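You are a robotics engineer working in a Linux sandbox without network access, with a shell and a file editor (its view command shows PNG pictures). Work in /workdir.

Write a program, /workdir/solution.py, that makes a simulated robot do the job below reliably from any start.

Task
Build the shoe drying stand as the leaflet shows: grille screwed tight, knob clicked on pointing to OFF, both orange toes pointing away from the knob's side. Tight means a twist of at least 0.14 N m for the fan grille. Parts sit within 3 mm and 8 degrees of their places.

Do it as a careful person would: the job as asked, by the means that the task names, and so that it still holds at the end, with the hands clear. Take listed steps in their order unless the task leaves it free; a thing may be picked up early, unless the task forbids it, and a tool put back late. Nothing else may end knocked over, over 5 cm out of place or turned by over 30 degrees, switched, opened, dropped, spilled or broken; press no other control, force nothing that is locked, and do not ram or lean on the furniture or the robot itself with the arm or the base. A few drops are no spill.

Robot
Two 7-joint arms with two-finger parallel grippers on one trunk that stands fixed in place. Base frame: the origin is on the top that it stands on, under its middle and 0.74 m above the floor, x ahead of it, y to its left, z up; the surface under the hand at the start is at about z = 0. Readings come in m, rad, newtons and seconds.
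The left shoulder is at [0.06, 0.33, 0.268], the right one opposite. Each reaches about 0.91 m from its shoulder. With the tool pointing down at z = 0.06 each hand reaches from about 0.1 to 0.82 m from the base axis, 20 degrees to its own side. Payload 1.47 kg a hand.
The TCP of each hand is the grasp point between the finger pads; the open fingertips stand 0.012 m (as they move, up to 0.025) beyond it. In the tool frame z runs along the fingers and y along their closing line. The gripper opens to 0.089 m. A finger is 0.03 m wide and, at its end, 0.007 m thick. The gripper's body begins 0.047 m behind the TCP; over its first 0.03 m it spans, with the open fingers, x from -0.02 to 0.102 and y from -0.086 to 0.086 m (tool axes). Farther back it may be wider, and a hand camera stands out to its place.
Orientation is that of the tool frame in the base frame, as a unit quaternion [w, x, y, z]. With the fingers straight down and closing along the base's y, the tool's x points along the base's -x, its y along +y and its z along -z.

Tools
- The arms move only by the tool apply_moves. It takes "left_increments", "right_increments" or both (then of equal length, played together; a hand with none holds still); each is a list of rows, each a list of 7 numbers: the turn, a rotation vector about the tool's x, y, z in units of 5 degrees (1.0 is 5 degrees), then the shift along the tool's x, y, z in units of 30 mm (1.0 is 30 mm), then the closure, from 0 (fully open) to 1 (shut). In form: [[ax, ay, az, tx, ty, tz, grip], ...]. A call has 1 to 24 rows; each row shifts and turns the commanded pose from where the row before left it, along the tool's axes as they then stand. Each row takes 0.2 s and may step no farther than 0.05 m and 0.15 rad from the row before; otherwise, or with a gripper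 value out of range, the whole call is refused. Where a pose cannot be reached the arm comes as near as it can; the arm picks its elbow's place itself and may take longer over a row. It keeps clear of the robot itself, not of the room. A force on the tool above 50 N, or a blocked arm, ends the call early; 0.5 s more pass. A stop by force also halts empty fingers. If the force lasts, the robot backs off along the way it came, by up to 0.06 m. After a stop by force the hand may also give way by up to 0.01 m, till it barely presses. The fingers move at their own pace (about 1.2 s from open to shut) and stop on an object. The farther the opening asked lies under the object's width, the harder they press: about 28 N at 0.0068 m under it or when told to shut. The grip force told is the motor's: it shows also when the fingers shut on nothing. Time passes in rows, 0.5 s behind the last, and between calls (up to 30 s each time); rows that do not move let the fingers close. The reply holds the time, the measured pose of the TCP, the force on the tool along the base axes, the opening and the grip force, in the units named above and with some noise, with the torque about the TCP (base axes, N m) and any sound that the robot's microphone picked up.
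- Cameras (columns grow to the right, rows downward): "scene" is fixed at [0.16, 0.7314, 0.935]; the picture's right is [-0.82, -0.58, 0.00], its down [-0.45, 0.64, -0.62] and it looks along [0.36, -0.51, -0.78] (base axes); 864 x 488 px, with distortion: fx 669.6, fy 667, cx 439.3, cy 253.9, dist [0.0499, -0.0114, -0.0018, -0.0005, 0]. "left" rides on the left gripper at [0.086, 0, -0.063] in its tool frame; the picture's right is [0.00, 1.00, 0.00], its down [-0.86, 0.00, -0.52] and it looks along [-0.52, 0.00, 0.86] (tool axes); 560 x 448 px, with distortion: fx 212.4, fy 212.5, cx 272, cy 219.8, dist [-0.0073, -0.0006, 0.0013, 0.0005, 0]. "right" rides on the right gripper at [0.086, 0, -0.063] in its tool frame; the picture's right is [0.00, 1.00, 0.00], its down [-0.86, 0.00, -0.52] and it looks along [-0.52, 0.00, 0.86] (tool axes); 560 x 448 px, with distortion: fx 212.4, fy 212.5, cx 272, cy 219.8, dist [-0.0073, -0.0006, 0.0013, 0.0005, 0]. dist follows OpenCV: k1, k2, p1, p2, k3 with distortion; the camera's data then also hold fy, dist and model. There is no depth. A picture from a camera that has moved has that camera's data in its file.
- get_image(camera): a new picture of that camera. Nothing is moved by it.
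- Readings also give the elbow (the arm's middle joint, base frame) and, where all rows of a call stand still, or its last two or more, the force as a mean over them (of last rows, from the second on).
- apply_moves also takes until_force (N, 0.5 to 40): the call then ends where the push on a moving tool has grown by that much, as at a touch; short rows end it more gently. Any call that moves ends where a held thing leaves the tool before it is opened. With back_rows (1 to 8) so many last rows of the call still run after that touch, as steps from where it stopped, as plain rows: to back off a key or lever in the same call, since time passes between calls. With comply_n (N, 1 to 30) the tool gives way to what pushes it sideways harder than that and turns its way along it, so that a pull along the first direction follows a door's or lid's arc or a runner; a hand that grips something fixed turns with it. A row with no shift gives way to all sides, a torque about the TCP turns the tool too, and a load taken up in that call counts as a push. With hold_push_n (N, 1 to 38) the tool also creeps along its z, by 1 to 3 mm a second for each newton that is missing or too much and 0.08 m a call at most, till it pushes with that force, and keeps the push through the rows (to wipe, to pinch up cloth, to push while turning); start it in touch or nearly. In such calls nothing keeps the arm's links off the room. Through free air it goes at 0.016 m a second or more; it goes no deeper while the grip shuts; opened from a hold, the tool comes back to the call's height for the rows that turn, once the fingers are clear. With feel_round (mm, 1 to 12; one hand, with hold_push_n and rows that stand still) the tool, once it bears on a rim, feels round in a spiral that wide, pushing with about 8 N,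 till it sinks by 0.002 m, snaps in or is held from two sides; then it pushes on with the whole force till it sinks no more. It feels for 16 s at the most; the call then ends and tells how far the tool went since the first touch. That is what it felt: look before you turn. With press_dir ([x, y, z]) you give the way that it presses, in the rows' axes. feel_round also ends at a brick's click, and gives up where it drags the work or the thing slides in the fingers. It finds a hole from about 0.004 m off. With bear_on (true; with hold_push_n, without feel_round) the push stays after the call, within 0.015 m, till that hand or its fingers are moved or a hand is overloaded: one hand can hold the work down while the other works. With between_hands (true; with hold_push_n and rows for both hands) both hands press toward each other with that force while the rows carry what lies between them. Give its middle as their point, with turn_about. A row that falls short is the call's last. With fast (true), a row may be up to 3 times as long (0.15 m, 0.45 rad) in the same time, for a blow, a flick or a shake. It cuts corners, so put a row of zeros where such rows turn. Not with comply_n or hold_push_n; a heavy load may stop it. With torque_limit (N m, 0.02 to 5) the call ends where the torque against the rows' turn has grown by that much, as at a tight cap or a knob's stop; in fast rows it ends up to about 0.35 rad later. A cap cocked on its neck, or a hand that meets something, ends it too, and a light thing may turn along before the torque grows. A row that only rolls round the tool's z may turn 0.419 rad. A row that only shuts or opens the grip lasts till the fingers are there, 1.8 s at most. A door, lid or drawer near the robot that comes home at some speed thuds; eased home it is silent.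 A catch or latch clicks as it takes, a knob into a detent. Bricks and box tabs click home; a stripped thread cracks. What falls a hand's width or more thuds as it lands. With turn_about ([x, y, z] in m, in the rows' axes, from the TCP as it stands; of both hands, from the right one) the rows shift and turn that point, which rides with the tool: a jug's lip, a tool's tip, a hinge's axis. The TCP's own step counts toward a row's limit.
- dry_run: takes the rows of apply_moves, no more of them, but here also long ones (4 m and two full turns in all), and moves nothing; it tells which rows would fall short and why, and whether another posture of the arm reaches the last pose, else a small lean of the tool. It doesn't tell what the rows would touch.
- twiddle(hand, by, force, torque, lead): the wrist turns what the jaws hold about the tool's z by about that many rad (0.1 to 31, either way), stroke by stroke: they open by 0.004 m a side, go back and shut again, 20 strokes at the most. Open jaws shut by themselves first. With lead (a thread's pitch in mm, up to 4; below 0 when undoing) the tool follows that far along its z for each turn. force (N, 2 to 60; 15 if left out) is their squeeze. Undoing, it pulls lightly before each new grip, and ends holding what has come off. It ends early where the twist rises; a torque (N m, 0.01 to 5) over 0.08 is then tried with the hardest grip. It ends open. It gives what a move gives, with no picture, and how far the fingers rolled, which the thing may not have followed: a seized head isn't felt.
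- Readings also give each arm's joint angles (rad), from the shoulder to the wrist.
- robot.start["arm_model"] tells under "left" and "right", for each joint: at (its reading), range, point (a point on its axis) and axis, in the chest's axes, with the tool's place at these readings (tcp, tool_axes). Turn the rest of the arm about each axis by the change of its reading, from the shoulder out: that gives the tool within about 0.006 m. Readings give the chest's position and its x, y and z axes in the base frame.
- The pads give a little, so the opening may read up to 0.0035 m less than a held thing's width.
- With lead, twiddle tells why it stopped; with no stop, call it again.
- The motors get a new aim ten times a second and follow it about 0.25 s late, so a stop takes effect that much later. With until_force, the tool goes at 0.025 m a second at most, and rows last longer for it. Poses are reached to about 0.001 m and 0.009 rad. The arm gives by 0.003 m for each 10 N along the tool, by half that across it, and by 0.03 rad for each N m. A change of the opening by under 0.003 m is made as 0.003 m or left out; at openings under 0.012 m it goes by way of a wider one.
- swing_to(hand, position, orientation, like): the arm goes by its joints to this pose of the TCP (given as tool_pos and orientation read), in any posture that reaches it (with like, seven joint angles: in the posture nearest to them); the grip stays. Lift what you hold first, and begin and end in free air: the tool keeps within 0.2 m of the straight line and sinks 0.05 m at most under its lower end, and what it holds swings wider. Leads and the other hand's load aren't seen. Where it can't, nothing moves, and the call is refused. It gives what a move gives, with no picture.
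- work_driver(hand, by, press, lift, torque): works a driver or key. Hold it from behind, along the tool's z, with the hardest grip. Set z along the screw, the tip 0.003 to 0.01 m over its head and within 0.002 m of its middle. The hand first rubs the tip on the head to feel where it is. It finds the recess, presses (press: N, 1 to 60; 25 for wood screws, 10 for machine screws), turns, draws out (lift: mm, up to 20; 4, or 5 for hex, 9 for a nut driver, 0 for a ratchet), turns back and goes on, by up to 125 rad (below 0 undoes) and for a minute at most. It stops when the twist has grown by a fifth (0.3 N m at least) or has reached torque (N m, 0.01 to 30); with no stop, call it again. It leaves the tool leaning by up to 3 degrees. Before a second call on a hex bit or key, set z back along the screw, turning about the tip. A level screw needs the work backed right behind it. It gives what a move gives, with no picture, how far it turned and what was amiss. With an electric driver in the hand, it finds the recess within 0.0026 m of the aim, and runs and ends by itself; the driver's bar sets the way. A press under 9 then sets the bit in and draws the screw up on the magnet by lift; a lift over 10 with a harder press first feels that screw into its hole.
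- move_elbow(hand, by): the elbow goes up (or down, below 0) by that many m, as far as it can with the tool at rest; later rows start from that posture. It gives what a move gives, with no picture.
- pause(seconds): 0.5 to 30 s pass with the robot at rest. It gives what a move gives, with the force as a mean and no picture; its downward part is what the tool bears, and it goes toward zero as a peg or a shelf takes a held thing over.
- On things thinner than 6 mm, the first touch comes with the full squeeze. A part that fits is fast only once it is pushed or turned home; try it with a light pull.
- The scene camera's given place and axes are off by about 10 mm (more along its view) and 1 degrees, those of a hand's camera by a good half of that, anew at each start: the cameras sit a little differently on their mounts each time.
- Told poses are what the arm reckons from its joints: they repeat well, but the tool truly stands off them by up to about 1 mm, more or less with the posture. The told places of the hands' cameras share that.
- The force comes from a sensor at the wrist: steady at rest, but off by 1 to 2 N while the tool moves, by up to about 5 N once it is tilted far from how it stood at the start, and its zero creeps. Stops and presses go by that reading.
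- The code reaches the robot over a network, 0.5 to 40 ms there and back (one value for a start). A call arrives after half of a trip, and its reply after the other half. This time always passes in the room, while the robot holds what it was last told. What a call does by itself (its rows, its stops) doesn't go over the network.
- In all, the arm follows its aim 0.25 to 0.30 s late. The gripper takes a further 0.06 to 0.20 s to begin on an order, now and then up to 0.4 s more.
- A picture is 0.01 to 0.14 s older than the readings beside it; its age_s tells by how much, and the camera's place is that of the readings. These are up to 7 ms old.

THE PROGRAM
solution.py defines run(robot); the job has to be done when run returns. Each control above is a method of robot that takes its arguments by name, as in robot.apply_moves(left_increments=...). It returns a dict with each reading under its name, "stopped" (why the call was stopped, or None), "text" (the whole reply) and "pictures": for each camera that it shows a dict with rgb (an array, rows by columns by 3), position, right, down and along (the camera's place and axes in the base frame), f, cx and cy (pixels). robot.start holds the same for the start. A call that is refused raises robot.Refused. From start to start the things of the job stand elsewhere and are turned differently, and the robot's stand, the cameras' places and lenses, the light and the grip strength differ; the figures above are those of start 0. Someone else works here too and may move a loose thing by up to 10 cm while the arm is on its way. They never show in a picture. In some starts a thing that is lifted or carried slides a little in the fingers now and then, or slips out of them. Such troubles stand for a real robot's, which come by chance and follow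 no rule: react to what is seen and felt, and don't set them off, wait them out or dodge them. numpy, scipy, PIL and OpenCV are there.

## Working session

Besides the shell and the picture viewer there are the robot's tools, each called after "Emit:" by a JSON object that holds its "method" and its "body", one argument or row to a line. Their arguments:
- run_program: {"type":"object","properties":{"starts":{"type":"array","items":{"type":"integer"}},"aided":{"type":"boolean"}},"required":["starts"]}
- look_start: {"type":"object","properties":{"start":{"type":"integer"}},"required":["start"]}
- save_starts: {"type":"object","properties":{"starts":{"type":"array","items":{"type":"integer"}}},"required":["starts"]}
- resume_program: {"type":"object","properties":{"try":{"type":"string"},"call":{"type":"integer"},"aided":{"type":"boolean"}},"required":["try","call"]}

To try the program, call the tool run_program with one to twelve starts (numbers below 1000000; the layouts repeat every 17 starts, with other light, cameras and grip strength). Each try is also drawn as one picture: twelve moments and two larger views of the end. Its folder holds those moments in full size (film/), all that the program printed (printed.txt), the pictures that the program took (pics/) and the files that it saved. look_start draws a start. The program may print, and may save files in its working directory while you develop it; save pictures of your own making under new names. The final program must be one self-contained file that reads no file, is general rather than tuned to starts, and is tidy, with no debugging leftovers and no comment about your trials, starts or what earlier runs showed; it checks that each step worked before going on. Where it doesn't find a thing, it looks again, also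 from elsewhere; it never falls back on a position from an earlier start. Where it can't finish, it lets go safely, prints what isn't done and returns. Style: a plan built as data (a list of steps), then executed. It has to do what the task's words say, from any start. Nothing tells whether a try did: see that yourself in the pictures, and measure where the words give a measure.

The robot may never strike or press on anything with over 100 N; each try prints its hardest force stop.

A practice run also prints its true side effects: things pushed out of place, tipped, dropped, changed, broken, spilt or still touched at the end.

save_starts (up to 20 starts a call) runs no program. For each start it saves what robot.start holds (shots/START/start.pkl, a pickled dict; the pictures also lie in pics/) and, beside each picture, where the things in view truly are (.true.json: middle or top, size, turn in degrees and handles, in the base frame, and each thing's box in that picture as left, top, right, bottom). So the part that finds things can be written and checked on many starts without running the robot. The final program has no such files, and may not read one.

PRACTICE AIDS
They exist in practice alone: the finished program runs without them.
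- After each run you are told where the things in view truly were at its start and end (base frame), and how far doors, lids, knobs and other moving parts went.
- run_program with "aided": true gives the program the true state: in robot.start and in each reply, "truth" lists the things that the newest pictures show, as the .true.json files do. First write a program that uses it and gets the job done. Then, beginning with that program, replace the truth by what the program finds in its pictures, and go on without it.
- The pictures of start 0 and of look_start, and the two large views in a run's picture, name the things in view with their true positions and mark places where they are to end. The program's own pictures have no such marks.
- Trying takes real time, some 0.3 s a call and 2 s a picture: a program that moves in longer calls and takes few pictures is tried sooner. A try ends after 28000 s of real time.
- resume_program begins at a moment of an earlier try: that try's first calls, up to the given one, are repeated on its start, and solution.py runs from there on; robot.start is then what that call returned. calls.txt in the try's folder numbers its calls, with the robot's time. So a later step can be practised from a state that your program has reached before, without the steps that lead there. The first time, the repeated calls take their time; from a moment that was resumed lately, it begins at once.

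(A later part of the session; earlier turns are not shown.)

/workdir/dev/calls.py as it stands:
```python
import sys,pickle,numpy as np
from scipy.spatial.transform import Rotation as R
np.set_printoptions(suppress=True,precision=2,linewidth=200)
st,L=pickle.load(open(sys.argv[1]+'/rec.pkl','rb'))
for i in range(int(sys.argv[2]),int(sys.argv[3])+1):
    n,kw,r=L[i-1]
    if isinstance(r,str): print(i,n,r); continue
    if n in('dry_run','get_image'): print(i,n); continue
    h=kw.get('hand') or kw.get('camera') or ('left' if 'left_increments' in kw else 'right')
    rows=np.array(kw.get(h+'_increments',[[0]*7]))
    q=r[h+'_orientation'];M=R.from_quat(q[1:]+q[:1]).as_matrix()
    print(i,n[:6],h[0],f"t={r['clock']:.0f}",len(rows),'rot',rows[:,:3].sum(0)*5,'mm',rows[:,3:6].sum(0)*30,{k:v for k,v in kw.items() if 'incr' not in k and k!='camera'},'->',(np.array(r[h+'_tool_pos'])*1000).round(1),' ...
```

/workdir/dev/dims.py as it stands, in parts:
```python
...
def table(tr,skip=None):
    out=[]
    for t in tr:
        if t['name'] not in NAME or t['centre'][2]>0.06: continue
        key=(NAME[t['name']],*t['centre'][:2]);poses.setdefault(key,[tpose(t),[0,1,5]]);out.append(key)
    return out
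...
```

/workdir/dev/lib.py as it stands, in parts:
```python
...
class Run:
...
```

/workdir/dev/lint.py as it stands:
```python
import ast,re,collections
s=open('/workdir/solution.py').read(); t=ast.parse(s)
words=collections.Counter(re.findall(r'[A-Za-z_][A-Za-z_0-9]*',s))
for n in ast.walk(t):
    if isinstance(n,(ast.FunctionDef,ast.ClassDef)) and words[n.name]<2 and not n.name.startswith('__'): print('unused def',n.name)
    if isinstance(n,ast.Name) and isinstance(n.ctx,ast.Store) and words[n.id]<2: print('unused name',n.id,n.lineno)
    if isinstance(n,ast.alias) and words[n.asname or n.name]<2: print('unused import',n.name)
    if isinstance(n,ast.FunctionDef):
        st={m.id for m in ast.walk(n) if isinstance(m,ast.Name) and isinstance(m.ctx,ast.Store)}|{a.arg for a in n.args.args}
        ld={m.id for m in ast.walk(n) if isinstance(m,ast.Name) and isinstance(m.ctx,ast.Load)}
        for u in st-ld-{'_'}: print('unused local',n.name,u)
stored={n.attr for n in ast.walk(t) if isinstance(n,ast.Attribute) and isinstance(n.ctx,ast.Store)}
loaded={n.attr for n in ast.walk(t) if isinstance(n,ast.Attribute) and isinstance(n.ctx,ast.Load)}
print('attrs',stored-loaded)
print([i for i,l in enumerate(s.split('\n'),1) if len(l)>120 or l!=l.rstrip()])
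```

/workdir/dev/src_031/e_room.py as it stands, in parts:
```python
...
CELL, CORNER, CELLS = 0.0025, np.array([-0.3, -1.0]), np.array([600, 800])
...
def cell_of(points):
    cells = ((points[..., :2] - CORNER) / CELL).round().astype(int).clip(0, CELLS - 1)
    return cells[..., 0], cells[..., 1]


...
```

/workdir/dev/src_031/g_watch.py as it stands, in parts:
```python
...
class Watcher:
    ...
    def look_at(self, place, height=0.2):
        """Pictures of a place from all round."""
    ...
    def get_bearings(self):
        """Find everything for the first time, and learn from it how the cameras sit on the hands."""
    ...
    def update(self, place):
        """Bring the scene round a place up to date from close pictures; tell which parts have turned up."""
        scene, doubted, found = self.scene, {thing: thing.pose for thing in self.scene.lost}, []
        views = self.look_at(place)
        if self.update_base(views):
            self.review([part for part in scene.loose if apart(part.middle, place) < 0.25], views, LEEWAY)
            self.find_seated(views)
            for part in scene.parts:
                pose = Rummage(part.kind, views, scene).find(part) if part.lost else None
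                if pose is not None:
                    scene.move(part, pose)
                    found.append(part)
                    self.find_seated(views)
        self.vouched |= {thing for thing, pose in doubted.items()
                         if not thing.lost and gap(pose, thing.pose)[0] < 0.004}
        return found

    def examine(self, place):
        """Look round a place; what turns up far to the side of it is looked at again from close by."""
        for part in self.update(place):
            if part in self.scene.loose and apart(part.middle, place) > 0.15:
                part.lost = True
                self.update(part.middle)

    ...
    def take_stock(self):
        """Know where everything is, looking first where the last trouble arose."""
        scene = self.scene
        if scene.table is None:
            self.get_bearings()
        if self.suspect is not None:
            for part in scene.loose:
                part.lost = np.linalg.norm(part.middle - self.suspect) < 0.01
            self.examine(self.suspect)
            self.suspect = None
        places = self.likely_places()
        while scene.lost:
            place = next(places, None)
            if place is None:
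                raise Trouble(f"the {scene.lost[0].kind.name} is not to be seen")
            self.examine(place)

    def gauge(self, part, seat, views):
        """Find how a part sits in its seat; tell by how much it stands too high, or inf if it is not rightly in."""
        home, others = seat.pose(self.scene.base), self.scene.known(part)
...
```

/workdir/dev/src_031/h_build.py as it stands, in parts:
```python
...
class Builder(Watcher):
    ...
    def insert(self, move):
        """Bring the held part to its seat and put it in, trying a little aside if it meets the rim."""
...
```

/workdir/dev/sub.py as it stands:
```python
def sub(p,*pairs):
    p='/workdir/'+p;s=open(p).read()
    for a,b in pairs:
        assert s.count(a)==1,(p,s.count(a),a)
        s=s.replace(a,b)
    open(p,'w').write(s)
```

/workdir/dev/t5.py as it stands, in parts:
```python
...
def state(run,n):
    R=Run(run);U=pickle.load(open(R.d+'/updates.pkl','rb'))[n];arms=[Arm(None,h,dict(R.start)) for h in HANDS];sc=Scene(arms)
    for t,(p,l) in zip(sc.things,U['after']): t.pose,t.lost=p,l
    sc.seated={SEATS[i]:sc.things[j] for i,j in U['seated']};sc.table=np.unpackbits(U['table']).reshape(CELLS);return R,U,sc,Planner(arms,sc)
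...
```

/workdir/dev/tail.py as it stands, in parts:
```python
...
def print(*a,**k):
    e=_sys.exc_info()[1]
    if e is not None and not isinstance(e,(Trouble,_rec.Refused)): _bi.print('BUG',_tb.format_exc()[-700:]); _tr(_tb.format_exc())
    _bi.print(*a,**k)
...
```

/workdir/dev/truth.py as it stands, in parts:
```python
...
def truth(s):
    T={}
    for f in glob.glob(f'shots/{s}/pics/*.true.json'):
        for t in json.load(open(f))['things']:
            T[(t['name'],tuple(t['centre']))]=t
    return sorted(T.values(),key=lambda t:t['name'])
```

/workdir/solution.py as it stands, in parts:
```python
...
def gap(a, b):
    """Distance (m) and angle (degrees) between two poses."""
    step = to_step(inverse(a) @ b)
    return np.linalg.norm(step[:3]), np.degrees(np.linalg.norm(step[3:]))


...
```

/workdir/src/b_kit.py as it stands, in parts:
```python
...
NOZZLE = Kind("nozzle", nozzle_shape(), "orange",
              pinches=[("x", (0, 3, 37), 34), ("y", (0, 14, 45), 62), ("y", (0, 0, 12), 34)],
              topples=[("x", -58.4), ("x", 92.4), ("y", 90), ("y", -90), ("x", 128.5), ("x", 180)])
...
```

Emit:
{"method": "run_program", "body": {
  "starts": [119,110,113,116],
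  "aided": true
}}

```text
start 119: the program ran to its end; ended at 1208 s after 674 calls; force stops 0; side effects: none; picture: runs/032_start119/film.png
truly, at the start (base frame, m): drying stand base middle [0.504, 0.044, 0.039], turned -97.0 degrees; long air duct middle [0.301, 0.311, 0.048], turned 38.0 degrees; long air duct middle [0.218, -0.067, 0.048], turned 143.0 degrees; long air duct middle [0.503, 0.373, 0.048], turned -61.0 degrees; long air duct middle [0.246, -0.208, 0.048], turned 141.0 degrees; short air duct middle [0.447, 0.265, 0.036], turned 178.0 degrees; shoe nozzle middle [0.363, 0.02, 0.029], turned 158.0 degrees; glove paddle middle [0.584, 0.39, 0.04], turned -71.0 degrees; short air duct middle [0.448, -0.169, 0.036], turned -86.0 degrees; shoe nozzle middle [0.466, -0.321, 0.029], turned 21.0 degrees; glove paddle middle [0.334, -0.183, 0.04], turned -9.0 degrees; fan wheel middle [0.412, 0.41, 0.017], turned 48.0 degrees; odor filter middle [0.347, -0.09, 0.023], turned 68.0 degrees; fan grille middle [0.166, 0.112, 0.011], turned 49.0 degrees; timer knob middle [0.312, 0.119, 0.009], turned 160.0 degrees
truly, at the end (base frame, m): drying stand base middle [0.504, 0.044, 0.039], turned -97.0 degrees; long air duct middle [0.48, 0.178, 0.1], turned -7.0 degrees; long air duct middle [0.557, 0.1, 0.1], turned 173.0 degrees; long air duct middle [0.543, -0.023, 0.1], turned 83.0 degrees; long air duct middle [0.449, -0.08, 0.1], turned 83.0 degrees; short air duct middle [0.557, 0.101, 0.168], turned 83.0 degrees; shoe nozzle middle [0.571, 0.1, 0.216], turned -97.0 degrees; glove paddle middle [0.48, 0.179, 0.172], turned -97.0 degrees; short air duct middle [0.543, -0.023, 0.168], turned 83.0 degrees; shoe nozzle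 middle [0.557, -0.025, 0.216], turned -97.0 degrees; glove paddle middle [0.448, -0.08, 0.172], turned 83.0 degrees; fan wheel middle [0.473, 0.048, 0.069], turned 4.0 degrees; odor filter middle [0.477, 0.119, 0.075], turned 83.0 degrees; fan grille middle [0.473, 0.048, 0.082], turned 61.0 degrees; timer knob middle [0.451, -0.02, 0.061], turned -94.0 degrees
drop front long duct: Trouble at 'put the long ducts on the base': injected
drop front long duct: Trouble at 'put the long ducts on the base': injected
drop short duct: Trouble at 'put the short ducts on the rear long ducts': injected
The stand is built.
CHECK worst 1.8 mm 3 deg
elbow 0.42 t=1208 cpu 172s calls 673 pics 125

start 110: the program ran to its end; ended at 1290 s after 734 calls; force stops 0; side effects: none; picture: runs/032_start110/film.png
truly, at the start (base frame, m): drying stand base middle [0.647, 0.006, 0.039], turned -91.0 degrees; long air duct middle [0.422, 0.136, 0.048], turned -129.0 degrees; long air duct middle [0.719, -0.23, 0.048], turned -179.0 degrees; long air duct middle [0.828, -0.001, 0.048], turned 100.0 degrees; long air duct middle [0.659, -0.283, 0.048], turned 93.0 degrees; short air duct middle [0.703, 0.365, 0.036], turned -42.0 degrees; shoe nozzle middle [0.571, 0.237, 0.029], turned -37.0 degrees; glove paddle middle [0.762, 0.211, 0.04], turned 86.0 degrees; short air duct middle [0.524, -0.296, 0.036], turned 175.0 degrees; shoe nozzle middle [0.776, -0.366, 0.029], turned -132.0 degrees; glove paddle middle [0.497, -0.055, 0.04], turned -75.0 degrees; fan wheel middle [0.352, 0.121, 0.017], turned -24.0 degrees; odor filter middle [0.446, -0.139, 0.023], turned -131.0 degrees; fan grille middle [0.474, 0.05, 0.011], turned 61.0 degrees; timer knob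 middle [0.613, -0.223, 0.009], turned 142.0 degrees
truly, at the end (base frame, m): drying stand base middle [0.588, 0.008, 0.039], turned -90.0 degrees; long air duct middle [0.634, 0.07, 0.1], turned 0.0 degrees; long air duct middle [0.635, -0.054, 0.1], turned -180.0 degrees; long air duct middle [0.547, 0.138, 0.1], turned -180.0 degrees; long air duct middle [0.549, -0.123, 0.1], turned 90.0 degrees; short air duct middle [0.634, 0.069, 0.168], turned 0.0 degrees; shoe nozzle middle [0.648, 0.069, 0.216], turned -90.0 degrees; glove paddle middle [0.549, -0.123, 0.172], turned 90.0 degrees; short air duct middle [0.635, -0.054, 0.168], turned 180.0 degrees; shoe nozzle middle [0.649, -0.054, 0.216], turned -90.0 degrees; glove paddle middle [0.547, 0.138, 0.172], turned -90.0 degrees; fan wheel middle [0.556, 0.007, 0.069], turned -161.0 degrees; odor filter middle [0.551, 0.079, 0.075], turned 90.0 degrees; fan grille middle [0.556, 0.007, 0.082], turned 26.0 degrees; timer knob middle [0.544, -0.063, 0.061], turned -89.0 degrees
drop knob: Trouble at 'set the knob on its shaft': injected
drop filter: Trouble at 'put the filter in its slot': injected
drop front long duct: Trouble at 'put the long ducts on the base': injected
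Trouble at 'put the nozzles on the short ducts, toes away from the knob's side': the nozzle is not where it was
The stand is built.
CHECK worst 1.5 mm 179 deg; filter [ 1. -1. -0.] yaw 0 tilt 179
elbow 0.35 t=1290 cpu 188s calls 733 pics 138

start 113: the program ran to its end; ended at 1563 s after 879 calls; force stops 0; side effects: none; picture: runs/032_start113/film.png
truly, at the start (base frame, m): drying stand base middle [0.752, -0.074, 0.039], turned -2.0 degrees; long air duct middle [0.533, 0.141, 0.048], turned -39.0 degrees; long air duct middle [0.788, -0.252, 0.048], turned 156.0 degrees; long air duct middle [0.458, 0.142, 0.048], turned -54.0 degrees; long air duct middle [0.315, -0.299, 0.048], turned -63.0 degrees; short air duct middle [0.344, 0.168, 0.036], turned 113.0 degrees; shoe nozzle middle [0.583, 0.067, 0.029], turned 65.0 degrees; glove paddle middle [0.499, 0.314, 0.04], turned 83.0 degrees; short air duct middle [0.718, -0.232, 0.036], turned 26.0 degrees; shoe nozzle middle [0.348, -0.028, 0.029], turned 35.0 degrees; glove paddle middle [0.624, -0.352, 0.04], turned 35.0 degrees; fan wheel middle [0.59, 0.258, 0.017], turned -67.0 degrees; odor filter middle [0.313, -0.157, 0.023], turned -173.0 degrees; fan grille middle [0.45, -0.047, 0.011], turned -23.0 degrees; timer knob middle [0.618, -0.233, 0.009], turned 124.0 degrees; leaflet middle [0.795, 0.339, 0.133], turned -90.0 degrees
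truly, at the end (base frame, m): drying stand base middle [0.582, -0.109, 0.039], turned -17.0 degrees; long air duct middle [0.445, -0.11, 0.1], turned -16.0 degrees; long air duct middle [0.694, -0.185, 0.1], turned 74.0 degrees; long air duct middle [0.536, -0.047, 0.1], turned -16.0 degrees; long air duct middle [0.654, -0.083, 0.1], turned -106.0 degrees; short air duct middle [0.535, -0.047, 0.168], turned 164.0 degrees; shoe nozzle middle [0.657, -0.069, 0.216], turned -16.0 degrees; glove paddle middle [0.694, -0.185, 0.172], turned -16.0 degrees; short air duct middle [0.654, -0.083, 0.168], turned -16.0 degrees; shoe nozzle middle [0.539, -0.034, 0.216], turned -16.0 degrees; glove paddle middle [0.445, -0.11, 0.172], turned -16.0 degrees; fan wheel middle [0.573, -0.14, 0.069], turned -93.0 degrees; odor filter middle [0.502, -0.123, 0.075], turned 163.0 degrees; fan grille middle [0.572, -0.14, 0.082], turned -6.0 degrees; timer knob middle [0.636, -0.172, 0.061], turned -17.0 degrees
Trouble at 'have the base within reach': the base is not where it was
Trouble at 'lay out the parts that are hard to get at': the left arm stopped in row 1 (left hand): the held thing left the tool
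drop fan wheel: Trouble at 'put the fan wheel on its pin': injected
drop fan wheel: Trouble at 'put the fan wheel on its pin': injected
drop grille: Trouble at 'set the grille on the housing': injected
Trouble at 'screw the grille tight': the base is not where it was
Trouble at 'put the nozzles on the short ducts, toes away from the knob's side': the right arm stopped in row 6 (right hand): the held thing left the tool
Trouble at 'put the nozzles on the short ducts, toes away from the knob's side': the base is not where it was
The stand is built.
CHECK worst 2.0 mm 1 deg
elbow 0.36 t=1563 cpu 288s calls 878 pics 166

start 116: the program ran to its end; ended at 4056 s after 2270 calls; force stops 0; side effects: sd shoe0 on the floor; picture: runs/032_start116/film.png
truly, at the start (base frame, m): drying stand base middle [0.693, -0.014, 0.039], turned -89.0 degrees; long air duct middle [0.664, 0.238, 0.048], turned 53.0 degrees; long air duct middle [0.57, -0.436, 0.048], turned 42.0 degrees; long air duct middle [0.716, 0.327, 0.048], turned 65.0 degrees; long air duct middle [0.695, -0.226, 0.048], turned 139.0 degrees; short air duct middle [0.558, 0.354, 0.036], turned -49.0 degrees; shoe nozzle middle [0.552, -0.154, 0.029], turned -165.0 degrees; glove paddle middle [0.518, 0.18, 0.04], turned 152.0 degrees; short air duct middle [0.496, -0.348, 0.036], turned 59.0 degrees; shoe nozzle middle [0.835, -0.051, 0.029], turned -29.0 degrees; glove paddle middle [0.479, -0.222, 0.04], turned 69.0 degrees; fan wheel middle [0.543, 0.285, 0.017], turned 87.0 degrees; odor filter middle [0.578, 0.19, 0.023], turned -17.0 degrees; fan grille middle [0.476, 0.073, 0.011], turned -20.0 degrees; timer knob middle [0.568, 0.041, 0.009], turned 121.0 degrees
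truly, at the end (base frame, m): drying stand base middle [0.579, -0.029, 0.039], turned -94.0 degrees; long air duct middle [0.548, 0.104, 0.1], turned 86.0 degrees; long air duct middle [0.53, -0.156, 0.1], turned 86.0 degrees; long air duct middle [0.629, 0.03, 0.1], turned -4.0 degrees; long air duct middle [0.621, -0.093, 0.1], turned 176.0 degrees; short air duct middle [0.629, 0.031, 0.168], turned -94.0 degrees; shoe nozzle middle [0.048, -0.463, -0.723], turned 177.0 degrees; glove paddle middle [0.3, -0.05, 0.04], turned 120.0 degrees; short air duct middle [0.62, -0.094, 0.168], turned 176.0 degrees; shoe nozzle middle [0.634, -0.095, 0.216], turned -94.0 degrees; glove paddle middle [0.479, -0.222, 0.04], turned 69.0 degrees; fan wheel middle [0.547, -0.026, 0.069], turned 117.0 degrees; odor filter middle [0.548, 0.046, 0.075], turned -94.0 degrees; fan grille middle [0.547, -0.026, 0.082], turned 25.0 degrees; timer knob middle [0.53, -0.095, 0.061], turned -94.0 degrees
drop short duct: Trouble at 'put the short ducts on the rear long ducts': injected
drop nozzle: Trouble at 'put the nozzles on the short ducts, toes away from the knob's side': injected
Trouble at 'put the nozzles on the short ducts, toes away from the knob's side': the fingers did not shut rightly on the nozzle
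drop nozzle: Trouble at 'put the nozzles on the short ducts, toes away from the knob's side': injected
Trouble at 'find the base and all parts': the nozzle is not to be seen
Trouble at 'find the base and all parts': the nozzle is not to be seen
Trouble at 'find the base and all parts': the nozzle is not to be seen
Trouble at 'find the base and all parts': the nozzle is not to be seen
Trouble at 'find the base and all parts': the nozzle is not to be seen
Trouble at 'find the base and all parts': the nozzle is not to be seen
Trouble at 'find the base and all parts': the nozzle is not to be seen
Trouble at 'find the base and all parts': the nozzle is not to be seen
Not done: find the base and all parts; have the base within reach; lay out the parts that are hard to get at; put the fan wheel on its pin; set the grille on the housing; screw the grille tight; set the knob on its shaft; point the knob to OFF; click the knob on; see that the knob still points to OFF; put the filter in its slot; put the long ducts on the base; put the short ducts on the rear long ducts; put the nozzles on the short ducts, toes away from the knob's side; put the paddles on the front long ducts; check the stand; take the hands away
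CHECK worst 320.3 mm 34 deg; nozzle [124.   -0.7  -0.1] yaw 0 tilt 0; paddle [ 170.4 -236.9 -132. ] yaw 34 tilt 0; paddle [  69.5  -46.3 -132. ] yaw -17 tilt 0
elbow 0.30 t=4056 cpu 400s calls 2269 pics 628
```

```bash
cd /workdir && grep -E "DROP|TROUBLE|found|lost|TAKE|NUDGE|SURVEY|SETDOWN" runs/032_start116/trace.txt | cut -c1-130 | sed -n '/DROP short/,$p' | head -36; python - <<'E'
import sys;sys.path.insert(0,'/workdir/dev')
from t5 import *
R,U,sc,P=state('032_start116',1)
i,j=np.nonzero(sc.table);print(sc.table.shape,i.min(),i.max(),j.min(),j.max(),cell_of(np.array([0,0,0.])),CELL)
E
```

```text
### DROP short duct at [0.201 0.012 0.23 ]
!!! TROUBLE #459 p77 injected
   U0 found short duct in base [ 0.328 -0.057  0.017] tilt 90 err=[-1.3 -0.   0.1] yaw=0.4 tilt=90
TAKE #469 t=771.2 short duct left [ 0.5   2.68  0.06 -0.   -0.   38.43] cost 0.0
TAKE #495 t=822.7 short duct right [  0.45  -1.64   0.03 -20.11  22.26  42.08] cost 0.5
  SETDOWN [  0.54  55.86   0.05 -26.17 -53.99 -25.86]
   U1 found short duct in base [-0.139 -0.213  0.036] tilt 0 err=[ 0.5 -0.3 -0.1] yaw=-0.7 tilt=0
TAKE #531 t=888.7 short duct right [  0.55  55.15   0.06  -0.     0.   -25.9 ] cost 0.0
TAKE #557 t=939.6 nozzle right [ 0.67 57.9   0.05 -0.   -0.    1.81] cost 0.1
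TAKE #578 t=967.6 nozzle left [  0.57 -51.99   0.05   0.     0.   -98.38] cost 0.1
### DROP nozzle at [ 0.079 -0.119  0.281]
!!! TROUBLE #596 p101 injected
   U2 found nozzle in base [ 0.206 -0.271  0.017] tilt 90 err=[-1.3  0.2  0.2] yaw=-174.7 tilt=90
   U3 found nozzle in base [ 0.206 -0.27   0.017] tilt 90 err=[-0.1  0.2  0.2] yaw=-174.5 tilt=90
TAKE #619 t=1068.1 nozzle right [ 0.28 26.8   0.03 -5.08 29.57  9.74] cost 1.4
  SETDOWN [  0.55  55.72   0.05 -26.04 -54.06 -25.72]
   U4 found nozzle in base [-0.139 -0.214  0.029] tilt 0 err=[-0.1 -0.4  0.1] yaw=-0.2 tilt=0
TAKE #653 t=1157.2 nozzle left [  0.37 -32.13   0.05  -0.     0.   -28.1 ] cost 0.0
!!! TROUBLE #662 p116 the fingers did not shut rightly on the nozzle
   U5 found nozzle in base [-0.202 -0.241  0.017] tilt 90 err=[ 0.6 -0.8  0.2] yaw=-173.6 tilt=90
TAKE #671 t=1215.1 nozzle left [  0.35 -24.57   0.04  -7.24  29.11  13.96] cost 5.3
  SETDOWN [  0.4  -42.26   0.05  12.74 -58.63  12.26]
   U6 found nozzle in base [-0.064 -0.209  0.029] tilt 0 err=[ 0.1 -0.1  0.1] yaw=0.3 tilt=0
TAKE #700 t=1290.4 nozzle left [  0.42 -40.16   0.05  -0.     0.   -79.54] cost 0.3
### DROP nozzle at [-0.06  -0.132  0.28 ]
!!! TROUBLE #713 p128 injected
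   U7 still lost nozzle
SURVEY
   U8 still lost nozzle
   U9 still lost nozzle
   U10 still lost nozzle
   U11 still lost nozzle
   U12 still lost nozzle
   U13 still lost nozzle
   U14 still lost nozzle
   U15 still lost nozzle
(600, 800) 204 565 117 649 (array(120), array(400)) 0.0025
```

View /workdir/runs/032_start116/film.png

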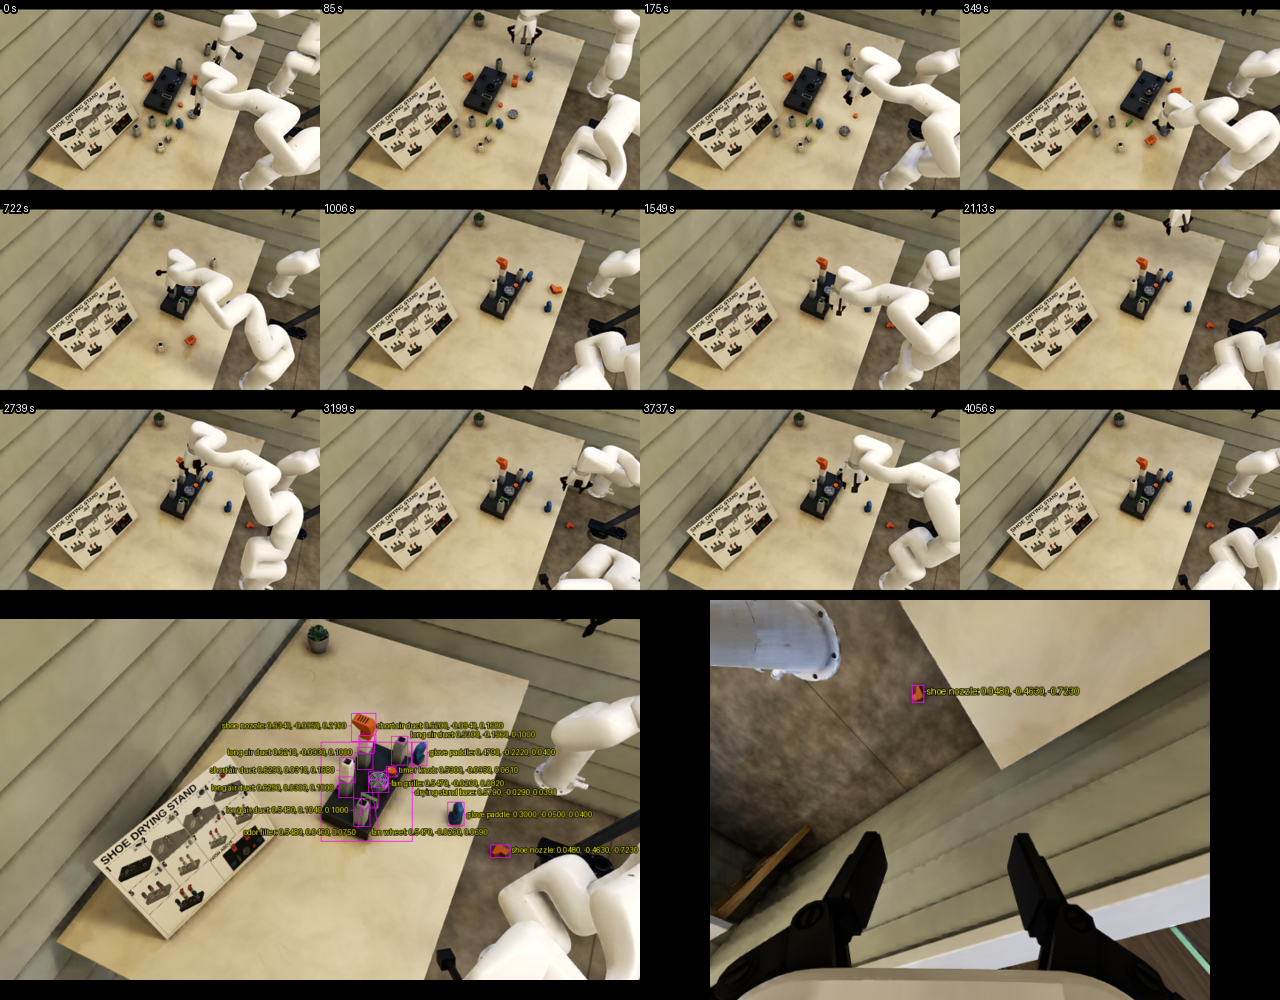

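```bash
cd /workdir && sed -n '/TAKE #653/,/TAKE #671/p' runs/032_start116/trace.txt | cut -c1-220; python dev/calls.py runs/032_start116 654 663 | cut -c1-220; python - <<'E'
import sys;sys.path.insert(0,'/workdir/dev')
from t5 import *
R=Run('032_start116')
for p in (115,116,117): print(p,[(t['centre'],t['yaw'],t.get('tilt')) for t in R.truth(p,NOZZLE)])
E
```

```text
TAKE #653 t=1157.2 nozzle left [  0.37 -32.13   0.05  -0.     0.   -28.1 ] cost 0.0
      refit nozzle p116 n1 0.05/307 err=[ 22.5 -64.2  12.1] yaw=-135.0 tilt=90
      refit nozzle p116 n1 0.09/284 err=[ 31.  -51.5  12.1] yaw=-132.9 tilt=90
!!! TROUBLE #662 p116 the fingers did not shut rightly on the nozzle
LOOK AT [0.38 0.13 0.03]
   U5 found nozzle in base [-0.202 -0.241  0.017] tilt 90 err=[ 0.6 -0.8  0.2] yaw=-173.6 tilt=90
TAKE #671 t=1215.1 nozzle left [  0.35 -24.57   0.04  -7.24  29.11  13.96] cost 5.3
654 dry_run
655 dry_run
656 apply_ l t=1192 23 rot [ -0.    -0.   162.57] mm [-0.26 -7.84 -0.  ] {} -> [370.5 135.6 201. ] z [-0.1 -0.1] yaw 119.5 F [0.3, 0.1, 0.6] w 0.0484 elb  
657 apply_ l t=1194 3 rot [ 0.1  -0.06 -0.28] mm [ 0.12  0.23 94.69] {} -> [371.2 135.5 106.1] z [-0.2 -0. ] yaw 119.6 F [0.3, 0.7, 0.8] w 0.0484 elb  
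658 apply_ l t=1194 1 rot [0. 0. 0.] mm [0. 0. 0.] {} -> [370.3 135.6 105.9] z [-0.1 -0.1] yaw 119.6 F [0.6, 0.6, 0.7] w 0.0484 elb  
659 get_image
660 apply_ l t=1197 6 rot [ 0.1  -0.06 -0.19] mm [ 0.21  0.06 54.49] {'until_force': 6} -> [370.3 135.6  51.2] z [-0.3  0.3] yaw 120.2 F [0.4, 0.5, 0.7] w 0.0484 elb  
661 apply_ l t=1199 1 rot [0. 0. 0.] mm [0. 0. 0.] {} -> [369.9 135.7  51.1] z [0.2 0.1] yaw 120.2 F [0.4, 0.4, 0.8] w 0.0 elb  
662 apply_ l t=1200 1 rot [0. 0. 0.] mm [0. 0. 0.] {} -> [369.9 135.7  51. ] z [0.2 0.1] yaw 120.2 F [0.3, 0.5, 0.6] w 0.048 elb  
663 apply_ l t=1202 4 rot [-0.  0.  0.] mm [  -0.04   -0.66 -149.  ] {} -> [370.4 136.1 200.3] z [0.  0.3] yaw 120.1 F [0.4, 0.3, 0.6] w 0.048 elb  
115 [([0.376, 0.126, 0.029], -150.0, 0), ([0.634, -0.095, 0.216], -94.0, 0)]
116 [([0.353, 0.191, 0.017], -17.0, 90), ([0.634, -0.095, 0.216], -94.0, 0)]
117 [([0.353, 0.191, 0.017], -17.0, 90), ([0.634, -0.095, 0.216], -94.0, 0)]
```

```bash
cd /workdir && python dev/calls.py runs/032_start116 636 657 | cut -c1-220; sed -n '/TAKE #619/,/TAKE #653/p' runs/032_start116/trace.txt | cut -c1-200; cat src/c_arm.py
```

```text
636 apply_ r t=1127 3 rot [-0.11 -0.03  0.06] mm [-23.16   0.59  14.69] {'until_force': 6} -> [366.9 120.1  58.2] z [42.9 24.9] yaw -149.9 F [-0.4, 0.3, 0.0] w 0.0625 elb  
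637 apply_ r t=1128 7 rot [-0.11 -0.03  0.06] mm [-10.17  -0.39   6.39] {'until_force': 3} -> [367.7 121.1  51.7] z [42.9 24.9] yaw -149.9 F [-0.1, -0.1, 0.9] w 0.0625 elb  stopped in row 6 (right hand):
638 apply_ r t=1130 1 rot [0. 0. 0.] mm [0. 0. 0.] {} -> [367.7 121.1  51.7] z [42.9 24.9] yaw -149.9 F [-0.5, -0.1, 0.2] w 0.0763 elb  
639 apply_ r t=1131 3 rot [-0. -0. -0.] mm [ 47.27  -0.   -27.25] {} -> [367.5 120.1 106. ] z [43.  24.8] yaw -149.8 F [0.0, 0.1, 0.3] w 0.0763 elb  
640 apply_ r t=1133 7 rot [ 0. -0.  0.] mm [ 219.99    0.42 -126.97] {} -> [369.1 120.  360.8] z [42.9 24.8] yaw -150.0 F [-0.4, -0.2, 0.7] w 0.0763 elb  
641 apply_ r t=1138 24 rot [-57.46 -59.94  99.65] mm [ 88.7  912.97  76.8 ] {} -> [ 185.1 -601.2  359.7] z [0.  0.2] yaw 89.4 F [-0.3, -0.1, 0.7] w 0.0763 elb  
642 apply_ l t=1139 1 rot [-0. -0. -0.] mm [  0.08  -0.01 -20.4 ] {} -> [187.3 602.5 380. ] z [ 0.2 -0. ] yaw 170.1 F [0.2, 0.0, 0.6] w 0.0484 elb  
643 apply_ l t=1142 14 rot [-0.17 -0.22 74.94] mm [522.21   0.97   1.05] {} -> [513.5 249.7 380.5] z [-0.1  0.1] yaw 95.3 F [-0.2, 0.4, 1.0] w 0.0484 elb  
644 swing_ l t=1143 1 rot [0 0 0] mm [0 0 0] {'hand': 'left', 'position': [0.5130115663856156, 0.250321838273212, 0.38], 'orientation': [4.5265343945086806e-17, 0.7392391663719253, -0.6734429856355628, -4.123648983834144
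645 apply_ l t=1146 12 rot [ 0.01 -0.11 83.4 ] mm [173.16  50.07   0.21] {} -> [375.2 126.1 379.5] z [0.1 0. ] yaw 11.9 F [0.0, 0.6, 0.7] w 0.0484 elb  
646 apply_ l t=1148 5 rot [-0.01  0.11 -0.09] mm [ -0.18  -0.71 179.5 ] {} -> [375.  125.8 200.2] z [-0.   0.1] yaw 11.9 F [0.2, 0.2, 0.8] w 0.0484 elb  
647 get_image
648 apply_ l t=1151 13 rot [  0.06   0.08 -90.09] mm [-0.07 -0.62 -0.  ] {} -> [375.6 125.6 200.8] z [-0.1 -0.2] yaw 102.3 F [0.2, 0.5, 0.7] w 0.0484 elb  
649 get_image
650 apply_ l t=1154 13 rot [  0.21   0.02 -89.69] mm [0.08 0.11 0.  ] {} -> [375.7 125.7 200.9] z [0.2 0. ] yaw -168.3 F [0.0, 0.6, 0.7] w 0.0484 elb  
651 get_image
652 apply_ l t=1157 13 rot [  0.16  -0.13 -90.32] mm [-0.24  0.06 -0.  ] {} -> [375.4 125.2 200.7] z [0. 0.] yaw -77.7 F [0.2, 0.4, 0.9] w 0.0484 elb  
653 get_image
654 dry_run
655 dry_run
656 apply_ l t=1192 23 rot [ -0.    -0.   162.57] mm [-0.26 -7.84 -0.  ] {} -> [370.5 135.6 201. ] z [-0.1 -0.1] yaw 119.5 F [0.3, 0.1, 0.6] w 0.0484 elb  
657 apply_ l t=1194 3 rot [ 0.1  -0.06 -0.28] mm [ 0.12  0.23 94.69] {} -> [371.2 135.5 106.1] z [-0.2 -0. ] yaw 119.6 F [0.3, 0.7, 0.8] w 0.0484 elb  
TAKE #619 t=1068.1 nozzle right [ 0.28 26.8   0.03 -5.08 29.57  9.74] cost 1.4
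  SWING right [-1.436, -0.379, 1.323, 1.637, 0.368, 1.602, 1.799]
     -> [0.129, -0.049, 0.044, 1.66, 0.003, 1.527, 2.096] [   0.46   10.      0.38    0.1    -0.21 -120.2 ]
    held p110 w=0.0625 err=[0.7 0.4 0.2] yaw=-174.7 tilt=90 grip [-39.  -14.   32.9]
  SETDOWN [  0.55  55.72   0.05 -26.04 -54.06 -25.72]
    regauge p111 sup=0.77  err=[-0.3 -0.   0.5] yaw=0.1 tilt=1
    #637 r {'until_force': 3} z=0.0517 F=[-0.1, -0.1, 0.9] M=[0.04, 0.02, 0.01] w=0.0625 force
LOOK AT [0.38 0.13 0.03]
  SWING left [0.218, -0.044, -0.04, 1.653, -0.002, 1.532, -1.302]
     -> [0.216, -0.045, -0.042, 1.656, 0.0, 1.532, -1.302] [  0.46 -10.01   0.38  -0.1    0.06 -74.56]
   U4 found nozzle in base [-0.139 -0.214  0.029] tilt 0 err=[-0.1 -0.4  0.1] yaw=-0.2 tilt=0
TAKE #653 t=1157.2 nozzle left [  0.37 -32.13   0.05  -0.     0.   -28.1 ] cost 0.0


# ---------------------------------------------------------------- moving an arm

FULL_OPENING = 0.0889
STRETCH = 0.640
FLIP = turn("x", 180)
RADIUS, AZIMUTH, HEIGHT, ROLL = 0, 1, 2, 5


class Trouble(Exception):
    """Something did not go as planned; the step has to be planned anew from what is seen."""


class Arm:
    """One arm. Its ways are laid out in polar form about its shoulder:
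    radius, azimuth, height, two angles of lean, and the roll of the camera away from outward.
    """

    def __init__(self, robot, hand, readings):
        self.robot, self.hand, self.readings = robot, hand, readings
        self.side = 1 if hand == "left" else -1
        chest = frame(np.array(readings["chest axes"]).T, readings["chest position"])
        self.shoulder = apply(chest, readings["arm_model"][hand]["point"][1])
        x, y, z = apply(inverse(self.pose), readings["pictures"][hand]["position"]) / MM
        self.camera_shape = Shape([np.vstack([block((x - 22, x + 32), (y - 24, y + 24), (z + 19, z - 40)),
                                              block((30,), (-15, 15), (-110, -150))])])
        self.closure = 0.0
        self.sounds = ""

    @property
    def pose(self):
        w, x, y, z = self.readings[self.hand + "_orientation"]
        return frame(Rotation.from_quat([x, y, z, w]).as_matrix(), self.readings[self.hand + "_tool_pos"])

    @property
    def opening(self):
        return self.readings[self.hand + "_opening"]

    @property
    def joints(self):
        return self.readings[self.hand + "_joint angles"]

    @property
    def wound_up(self):
        """Whether the work has twisted the upper arm far, or bent the wrist over backward."""
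        return abs(self.joints[0]) > 2.2 or abs(self.joints[2]) > 1.3 or self.joints[5] < 0.2

    @property
    def drawn_back(self):
        """Whether the upper arm leans back; stretching out from there winds it up."""
        return self.joints[1] < -0.45

    @property
    def here(self):
        """The present pose in polar form, with the roll wound as the wrist is."""
        polar = self.polar(self.pose)
        wrist = self.side * np.degrees(self.joints[6])
        polar[ROLL] = wrist + wrap(polar[ROLL] - wrist)
        return polar

    def cloud(self, opening):
        """Points all over the hand and its camera, in the tool's frame."""
        return np.vstack([hand_shape(round(opening / MM)).cloud, self.camera_shape.cloud])

    def polar(self, poses):
        x, y = np.moveaxis(poses[..., :2, 3] - self.shoulder[:2], -1, 0)
        azimuth = np.arctan2(y, x)
        local = spin(-azimuth[..., None] * [0, 0, 1]) @ poses[..., :3, :3] @ FLIP[:3, :3]
        up = local[..., 2]
        lean = unit(np.cross([0, 0, 1], up)) * np.arccos(np.clip(up[..., 2:], -1, 1))
        rest = spin(-lean) @ local
        roll = np.arctan2(rest[..., 1, 0], rest[..., 0, 0])
        return np.stack([np.hypot(x, y), np.degrees(azimuth), poses[..., 2, 3],
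                         np.degrees(lean[..., 0]), np.degrees(lean[..., 1]), np.degrees(roll)], -1)

    def poses(self, polar):
        angle = np.radians(polar)
        result = np.zeros(polar.shape[:-1] + (4, 4))
        result[..., :3, :3] = (spin(angle[..., [AZIMUTH]] * [0, 0, 1]) @ spin(angle[..., 3:] * [1, 1, 0])
                               @ spin(angle[..., [ROLL]] * [0, 0, 1]) @ FLIP[:3, :3])
        result[..., 0, 3] = self.shoulder[0] + polar[..., RADIUS] * np.cos(angle[..., AZIMUTH])
        result[..., 1, 3] = self.shoulder[1] + polar[..., RADIUS] * np.sin(angle[..., AZIMUTH])
        result[..., 2, 3], result[..., 3, 3] = polar[..., HEIGHT], 1
        return result

    @staticmethod
    def wrist_offset(polar):
        """From the TCP to the wrist's centre: outward, sideways, up."""
        up = spin(np.radians(polar[..., 3:]) * [1, 1, 0])[..., 2]
        return 0.247 * up + 0.076 * unit(up * up[..., :1] - [1, 0, 0])

    def forearm(self, polar):
        """Points along the lowest line that the underside of forearm and wrist can take."""
        wrist = self.wrist_offset(polar) + polar[:, [RADIUS, RADIUS, HEIGHT]] * [1, 0, 1]
        elbow = np.array([0.16, 0, self.shoulder[2] + 0.03])
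        line = wrist[:, None] + (elbow - wrist)[:, None] * np.linspace(0, 0.7, 14)[:, None]
        up = spin(np.radians(polar[:, 3:]) * [1, 1, 0])[..., 2]
        hanging = wrist - self.wrist_offset(polar) + 0.247 * up + 0.076 * (up * up[:, 2:] - [0, 0, 1])
        line = np.hstack([line, hanging[:, None], wrist[:, None] + [(0.045, 0, 0.02), (-0.045, 0, 0.02)]])
        girth = [(0, -0.06), (0.04, -0.045), (-0.04, -0.045), (0.085, -0.015), (-0.085, -0.015)]
        points = np.hstack([line + (0, across, down) for across, down in girth])
        return points @ spin(-np.radians(polar[:, [AZIMUTH]]) * [0, 0, 1]) + self.shoulder * [1, 1, 0]

    def radius_range(self, polar):
        """The least and the greatest radius at which this height and lean can be had."""
        out, across, up = np.moveaxis(self.wrist_offset(polar), -1, 0)
        rise = polar[..., HEIGHT] + up - self.shoulder[2]
        return 0.14 - out, np.sqrt(np.maximum(STRETCH ** 2 - across ** 2 - rise ** 2, 0)) - out

    def within_reach(self, polar, rise=0.0):
        result = np.array(polar, float)
        result[..., HEIGHT] += rise
        result[..., RADIUS] = np.clip(result[..., RADIUS], *self.radius_range(result))
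        return result

    def leg(self, start, end, step=0.04):
        """Polar waypoints from start to end, each no more than a row from the one before."""
        fine = self.within_reach(np.linspace(start, end, 41))
        poses = self.poses(fine)
        moved = np.linalg.norm(np.diff(poses[:, :3, 3], axis=0), axis=1)
        turned = np.linalg.norm(np.diff(poses[:, :3, :3], axis=0), axis=(1, 2)) / np.sqrt(2)
        rows = np.r_[0, np.cumsum(np.maximum(moved / step, turned / 0.125) + 1e-6)]
        marks = np.linspace(0, rows[-1], int(np.ceil(rows[-1])) + 1)[1:]
        return np.stack([np.interp(marks, rows, column) for column in fine.T], -1)

    def command(self, control, **arguments):
        reply = getattr(self.robot, control)(**arguments)
        self.readings.update(reply)
        self.sounds += "".join(line for line in reply["text"].splitlines() if line.startswith("heard"))
        return reply

    def rows(self, poses):
        steps = [to_step(inverse(a) @ b) for a, b in zip([self.pose, *poses], poses)]
        return [np.r_[np.degrees(step[3:]) / 5, step[:3] / 0.03, self.closure].tolist() for step in steps]

    def play(self, rows, **options):
        return self.command("apply_moves", **{self.hand + "_increments": rows}, **options)

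    def stand(self, count, **options):
        return self.play([[0.0] * 6 + [self.closure]] * count, **options)

    def push(self, force, count):
        """Push along the fingers for so many rows, giving way sideways; then take the push off again."""
        self.stand(count, hold_push_n=force, comply_n=2)
        self.stand(5, hold_push_n=1, comply_n=2)

    def is_at(self, pose):
        distance, angle = gap(self.pose, pose)
        return distance < 0.006 and angle < 1.4

    def follow(self, waypoints, **options):
        """Move through free air; being stopped or falling short is trouble."""
        for part in np.array_split(self.poses(waypoints), -(-len(waypoints) // 24)):
            reply = self.play(self.rows(list(part)), **options)
            stopped = reply["stopped"]
            if not (stopped or "leant" in reply["text"] or self.is_at(part[-1])) and gap(self.pose, part[-1])[0] < 0.02:
                stopped = self.go(part[-1], **options)["stopped"]
            if stopped or not self.is_at(part[-1]):
                raise Trouble(f"the {self.hand} arm {(stopped or 'fell short').split(';')[0]}")

    def lower(self, pose):
        """Go down to a pose on which nothing should be touched."""
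        self.follow(self.leg(self.here, self.polar(pose), 0.01), until_force=6)

    def rise(self, height, **options):
        self.follow(self.leg(self.here, self.within_reach(self.here, height), 0.02), **options)

    def could_follow(self, legs):
        """Ask the robot whether it could take these legs one after the other."""
        marks = np.vstack([leg[::-8][::-1] for leg in legs])[-24:]
        reply = self.robot.dry_run(**{self.hand + "_increments": self.rows(list(self.poses(marks)))})
        return "fall short" not in reply["text"]

    def go(self, target, step=0.02, **options):
        """A short straight move."""
        start = self.pose
        distance, angle = gap(start, target)
        count = min(int(max(distance / step, angle / 7)) + 1, 24)
        return self.play(self.rows([blend(start, target, (i + 1) / count) for i in range(count)]), **options)

    def swing(self, polar):
        """Go by the joints to an upright pose, into the posture that has the elbow on top."""
        pose, angle = self.poses(polar), np.radians(polar) * self.side
        self.command("swing_to", hand=self.hand, position=pose[:3, 3].tolist(),
                     orientation=np.roll(Rotation.from_matrix(pose[:3, :3]).as_quat(), 1).tolist(),
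                     like=[-angle[AZIMUTH], 0, 0, 1.7, 0, 1.5, angle[ROLL]])

    def set_opening(self, width):
        self.closure = float(np.clip(1 - width / FULL_OPENING, 0, 1))
        return self.stand(1)
```

```bash
cd /workdir && python - <<'E'
import sys; sys.path.insert(0,'dev')
from sub import sub
sub('src/g_watch.py',
("""        scene, doubted, found = self.scene, {thing: thing.pose for thing in self.scene.lost}, []
        views = self.look_at(place)
""","""        scene, views, found = self.scene, self.look_at(place), []
"""),
("""        self.vouched |= {thing for thing, pose in doubted.items()
                         if not thing.lost and gap(pose, thing.pose)[0] < 0.004}
        return found
""","""        return found
"""),
("""            self.get_bearings()
        if self.suspect is not None:
""","""            self.get_bearings()
        doubted = {thing: thing.pose for thing in scene.lost}
        if self.suspect is not None:
"""),
("""            self.examine(place)

    def gauge""","""            self.examine(place)
        self.vouched |= {thing for thing, pose in doubted.items() if gap(pose, thing.pose)[0] < 0.004}

    def gauge"""))
E
dev/build.sh final && python dev/lint.py; sed -n 1,40p solution.py; cat src/e_room.py; grep -nE "truth|open\(|pickle|start [0-9]|trial run|earlier" solution.py
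```

```text
2245 solution.py
unused local paint self
unused local paint height
unused local likely_poses score
attrs set()
[]
"""Builds the shoe drying stand.

The hand cameras find the base and the parts by fitting their shapes to the pictures. PLAN, at the end of this file,
lists the leaflet's steps. Each step checks its own result by sight, feel or sound; after any trouble the program
looks again and goes through the plan anew, skipping what is done.
"""
import collections
import contextlib
import functools
import itertools
from dataclasses import dataclass, field, replace

import cv2
import numpy as np
from scipy import ndimage
from scipy.spatial import ConvexHull
from scipy.spatial.transform import Rotation

MM = 0.001
HANDS = ("left", "right")


# ---------------------------------------------------------------- geometry

def frame(rotation=np.eye(3), place=(0, 0, 0)):
    pose = np.eye(4)
    pose[:3, :3], pose[:3, 3] = rotation, place
    return pose


def shift(x=0.0, y=0.0, z=0.0):
    return frame(place=(x, y, z))


def turn(axis, degrees):
    i = "xyz".index(axis)
    j, k = (i + 1) % 3, (i + 2) % 3
    pose = np.eye(4)
    pose[j, j] = pose[k, k] = np.cos(np.radians(degrees))
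    pose[k, j] = np.sin(np.radians(degrees))


# ---------------------------------------------------------------- what stands where

CELL, CORNER, CELLS = 0.0025, np.array([-0.3, -1.0]), np.array([600, 800])
MARGINS = np.array([0.003, 0.006, 0.010, 0.015, 0.022])


def cell_of(points):
    cells = ((points[..., :2] - CORNER) / CELL).round().astype(int).clip(0, CELLS - 1)
    return cells[..., 0], cells[..., 1]


@functools.lru_cache(maxsize=200)
def heights_of(kind, pose):
    """The patch of the map that a thing covers, and its heights there, widened by each of the margins."""
    pose = np.reshape(pose, (4, 4))
    points = apply(pose, kind.shape.points)
    patch = tuple(map(slice, cell_of(points.min(0) - 0.03), cell_of(points.max(0) + 0.03)))
    i, j = np.mgrid[patch]
    eyes = np.c_[CORNER + np.c_[i.ravel(), j.ravel()] * CELL, np.ones(i.size)]
    depths = kind.shape.hits(apply(inverse(pose), eyes), -pose[2, :3]).min(0, initial=2)
    heights = (1 - depths).reshape(i.shape).astype(np.float32)
    distances = np.hypot(*np.ogrid[-10:11, -10:11]) * CELL
    return patch, np.dstack([cv2.dilate(heights, (distances < margin + CELL / 4).astype(np.uint8)) + float(margin)
                             for margin in MARGINS])


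class Relief:
    """A map of the heights that a hand has to stay above."""

    def __init__(self, things):
        self.heights = np.full((*CELLS, len(MARGINS)), 0.002, np.float32)
        for thing in things:
            patch, heights = heights_of(thing.kind, tuple(thing.pose.ravel()))
            np.maximum(self.heights[patch], heights, out=self.heights[patch])

    def margins_kept(self, arm, polar, cloud):
        """For each pose, how many of the margins the forearm and a cloud on the tool keep."""
        result = []
        for part in np.array_split(polar, len(polar) // 100 + 1):
            tools = arm.poses(part)
            points = np.hstack([cloud @ tools[:, :3, :3].swapaxes(1, 2) + tools[:, None, :3, 3], arm.forearm(part)])
            result.append((points[..., 2:] > self.heights[cell_of(points)]).all(1).sum(1))
        return np.concatenate(result)


class Scene:
    """The things on the table as they were last seen, and how far the work has come."""

    def __init__(self, arms):
        self.base, self.leaflet = Thing(BASE, shift(z=-1), lost=True), Thing(LEAFLET, shift(z=-1), lost=True)
        self.parts = [Thing(kind, shift(z=-1), lost=True) for kind, count in PARTS.items() for _ in range(count)]
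        self.robot = [Thing(COLUMN, np.eye(4))] + [Thing(COLUMN, shift(*arm.shoulder[:2])) for arm in arms]
        self.seated, self.fastened = {}, set()
        self.table = None

    @property
    def things(self):
        return [self.base, self.leaflet, *self.parts]

    @property
    def lost(self):
        return [thing for thing in self.things if thing.lost]

    @property
    def loose(self):
        return [part for part in self.parts if not part.lost and part not in self.seated.values()]

    def known(self, *but):
        return [thing for thing in self.things if not thing.lost and thing not in but]

    def obstacles(self, *but):
        fixed = [self.base, self.leaflet, Thing(WALL, self.leaflet.pose), *self.robot]
        return [thing for thing in fixed + [part for part in self.parts if not part.lost] if thing not in but]

    def assembly(self):
        """The base and what is seated on it, each just where it belongs."""
        return [Thing(BASE, self.base.pose)] + [
            Thing(seat.kind, seat.pose(self.base) @ shift(z=0 if seat in self.fastened else seat.proud * MM))
            for seat in self.seated]

    def move(self, thing, pose):
        """Note a new pose; what is seated goes along with the base."""
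        if thing is self.base:
            for part in self.seated.values():
                part.pose = pose @ inverse(thing.pose) @ part.pose
        thing.pose, thing.lost = pose, False

    def unseat(self, seat):
        """Note that a part, and all that is stacked on it, has to be mounted anew."""
        del self.seated[seat]
        self.fastened.discard(seat)
        for other in [other for other in self.seated if other.on is seat]:
            self.unseat(other)

    def map_table(self, views):
        """Note where there is table: between the things, and wherever its colour shows."""
        seen = Volume(views, self.known(), (CORNER, CORNER + CELLS * CELL), 4 * CELL).layer(0, "table")
        self.table = (cv2.resize(seen.astype(np.float32), CELLS[::-1]) > 0.8).astype(np.uint8)
        feet = np.vstack([apply(thing.pose, thing.kind.shape.points) for thing in self.known(self.leaflet)])
        among = cv2.fillConvexPoly(np.zeros_like(self.table), cv2.convexHull(np.column_stack(cell_of(feet)[::-1])), 1)
        beyond = cv2.distanceTransform(1 - among, cv2.DIST_L2, 5) * CELL
        self.table = (ndimage.binary_fill_holes(self.table | (beyond < 0.02)) & (beyond < 0.25)).astype(np.uint8)
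```

```bash
cd /workdir && cp solution.py dev/final_033.py && md5sum solution.py
```

```text
0aaf578fdd6a262ee3f65d3f4813e427  solution.py
```

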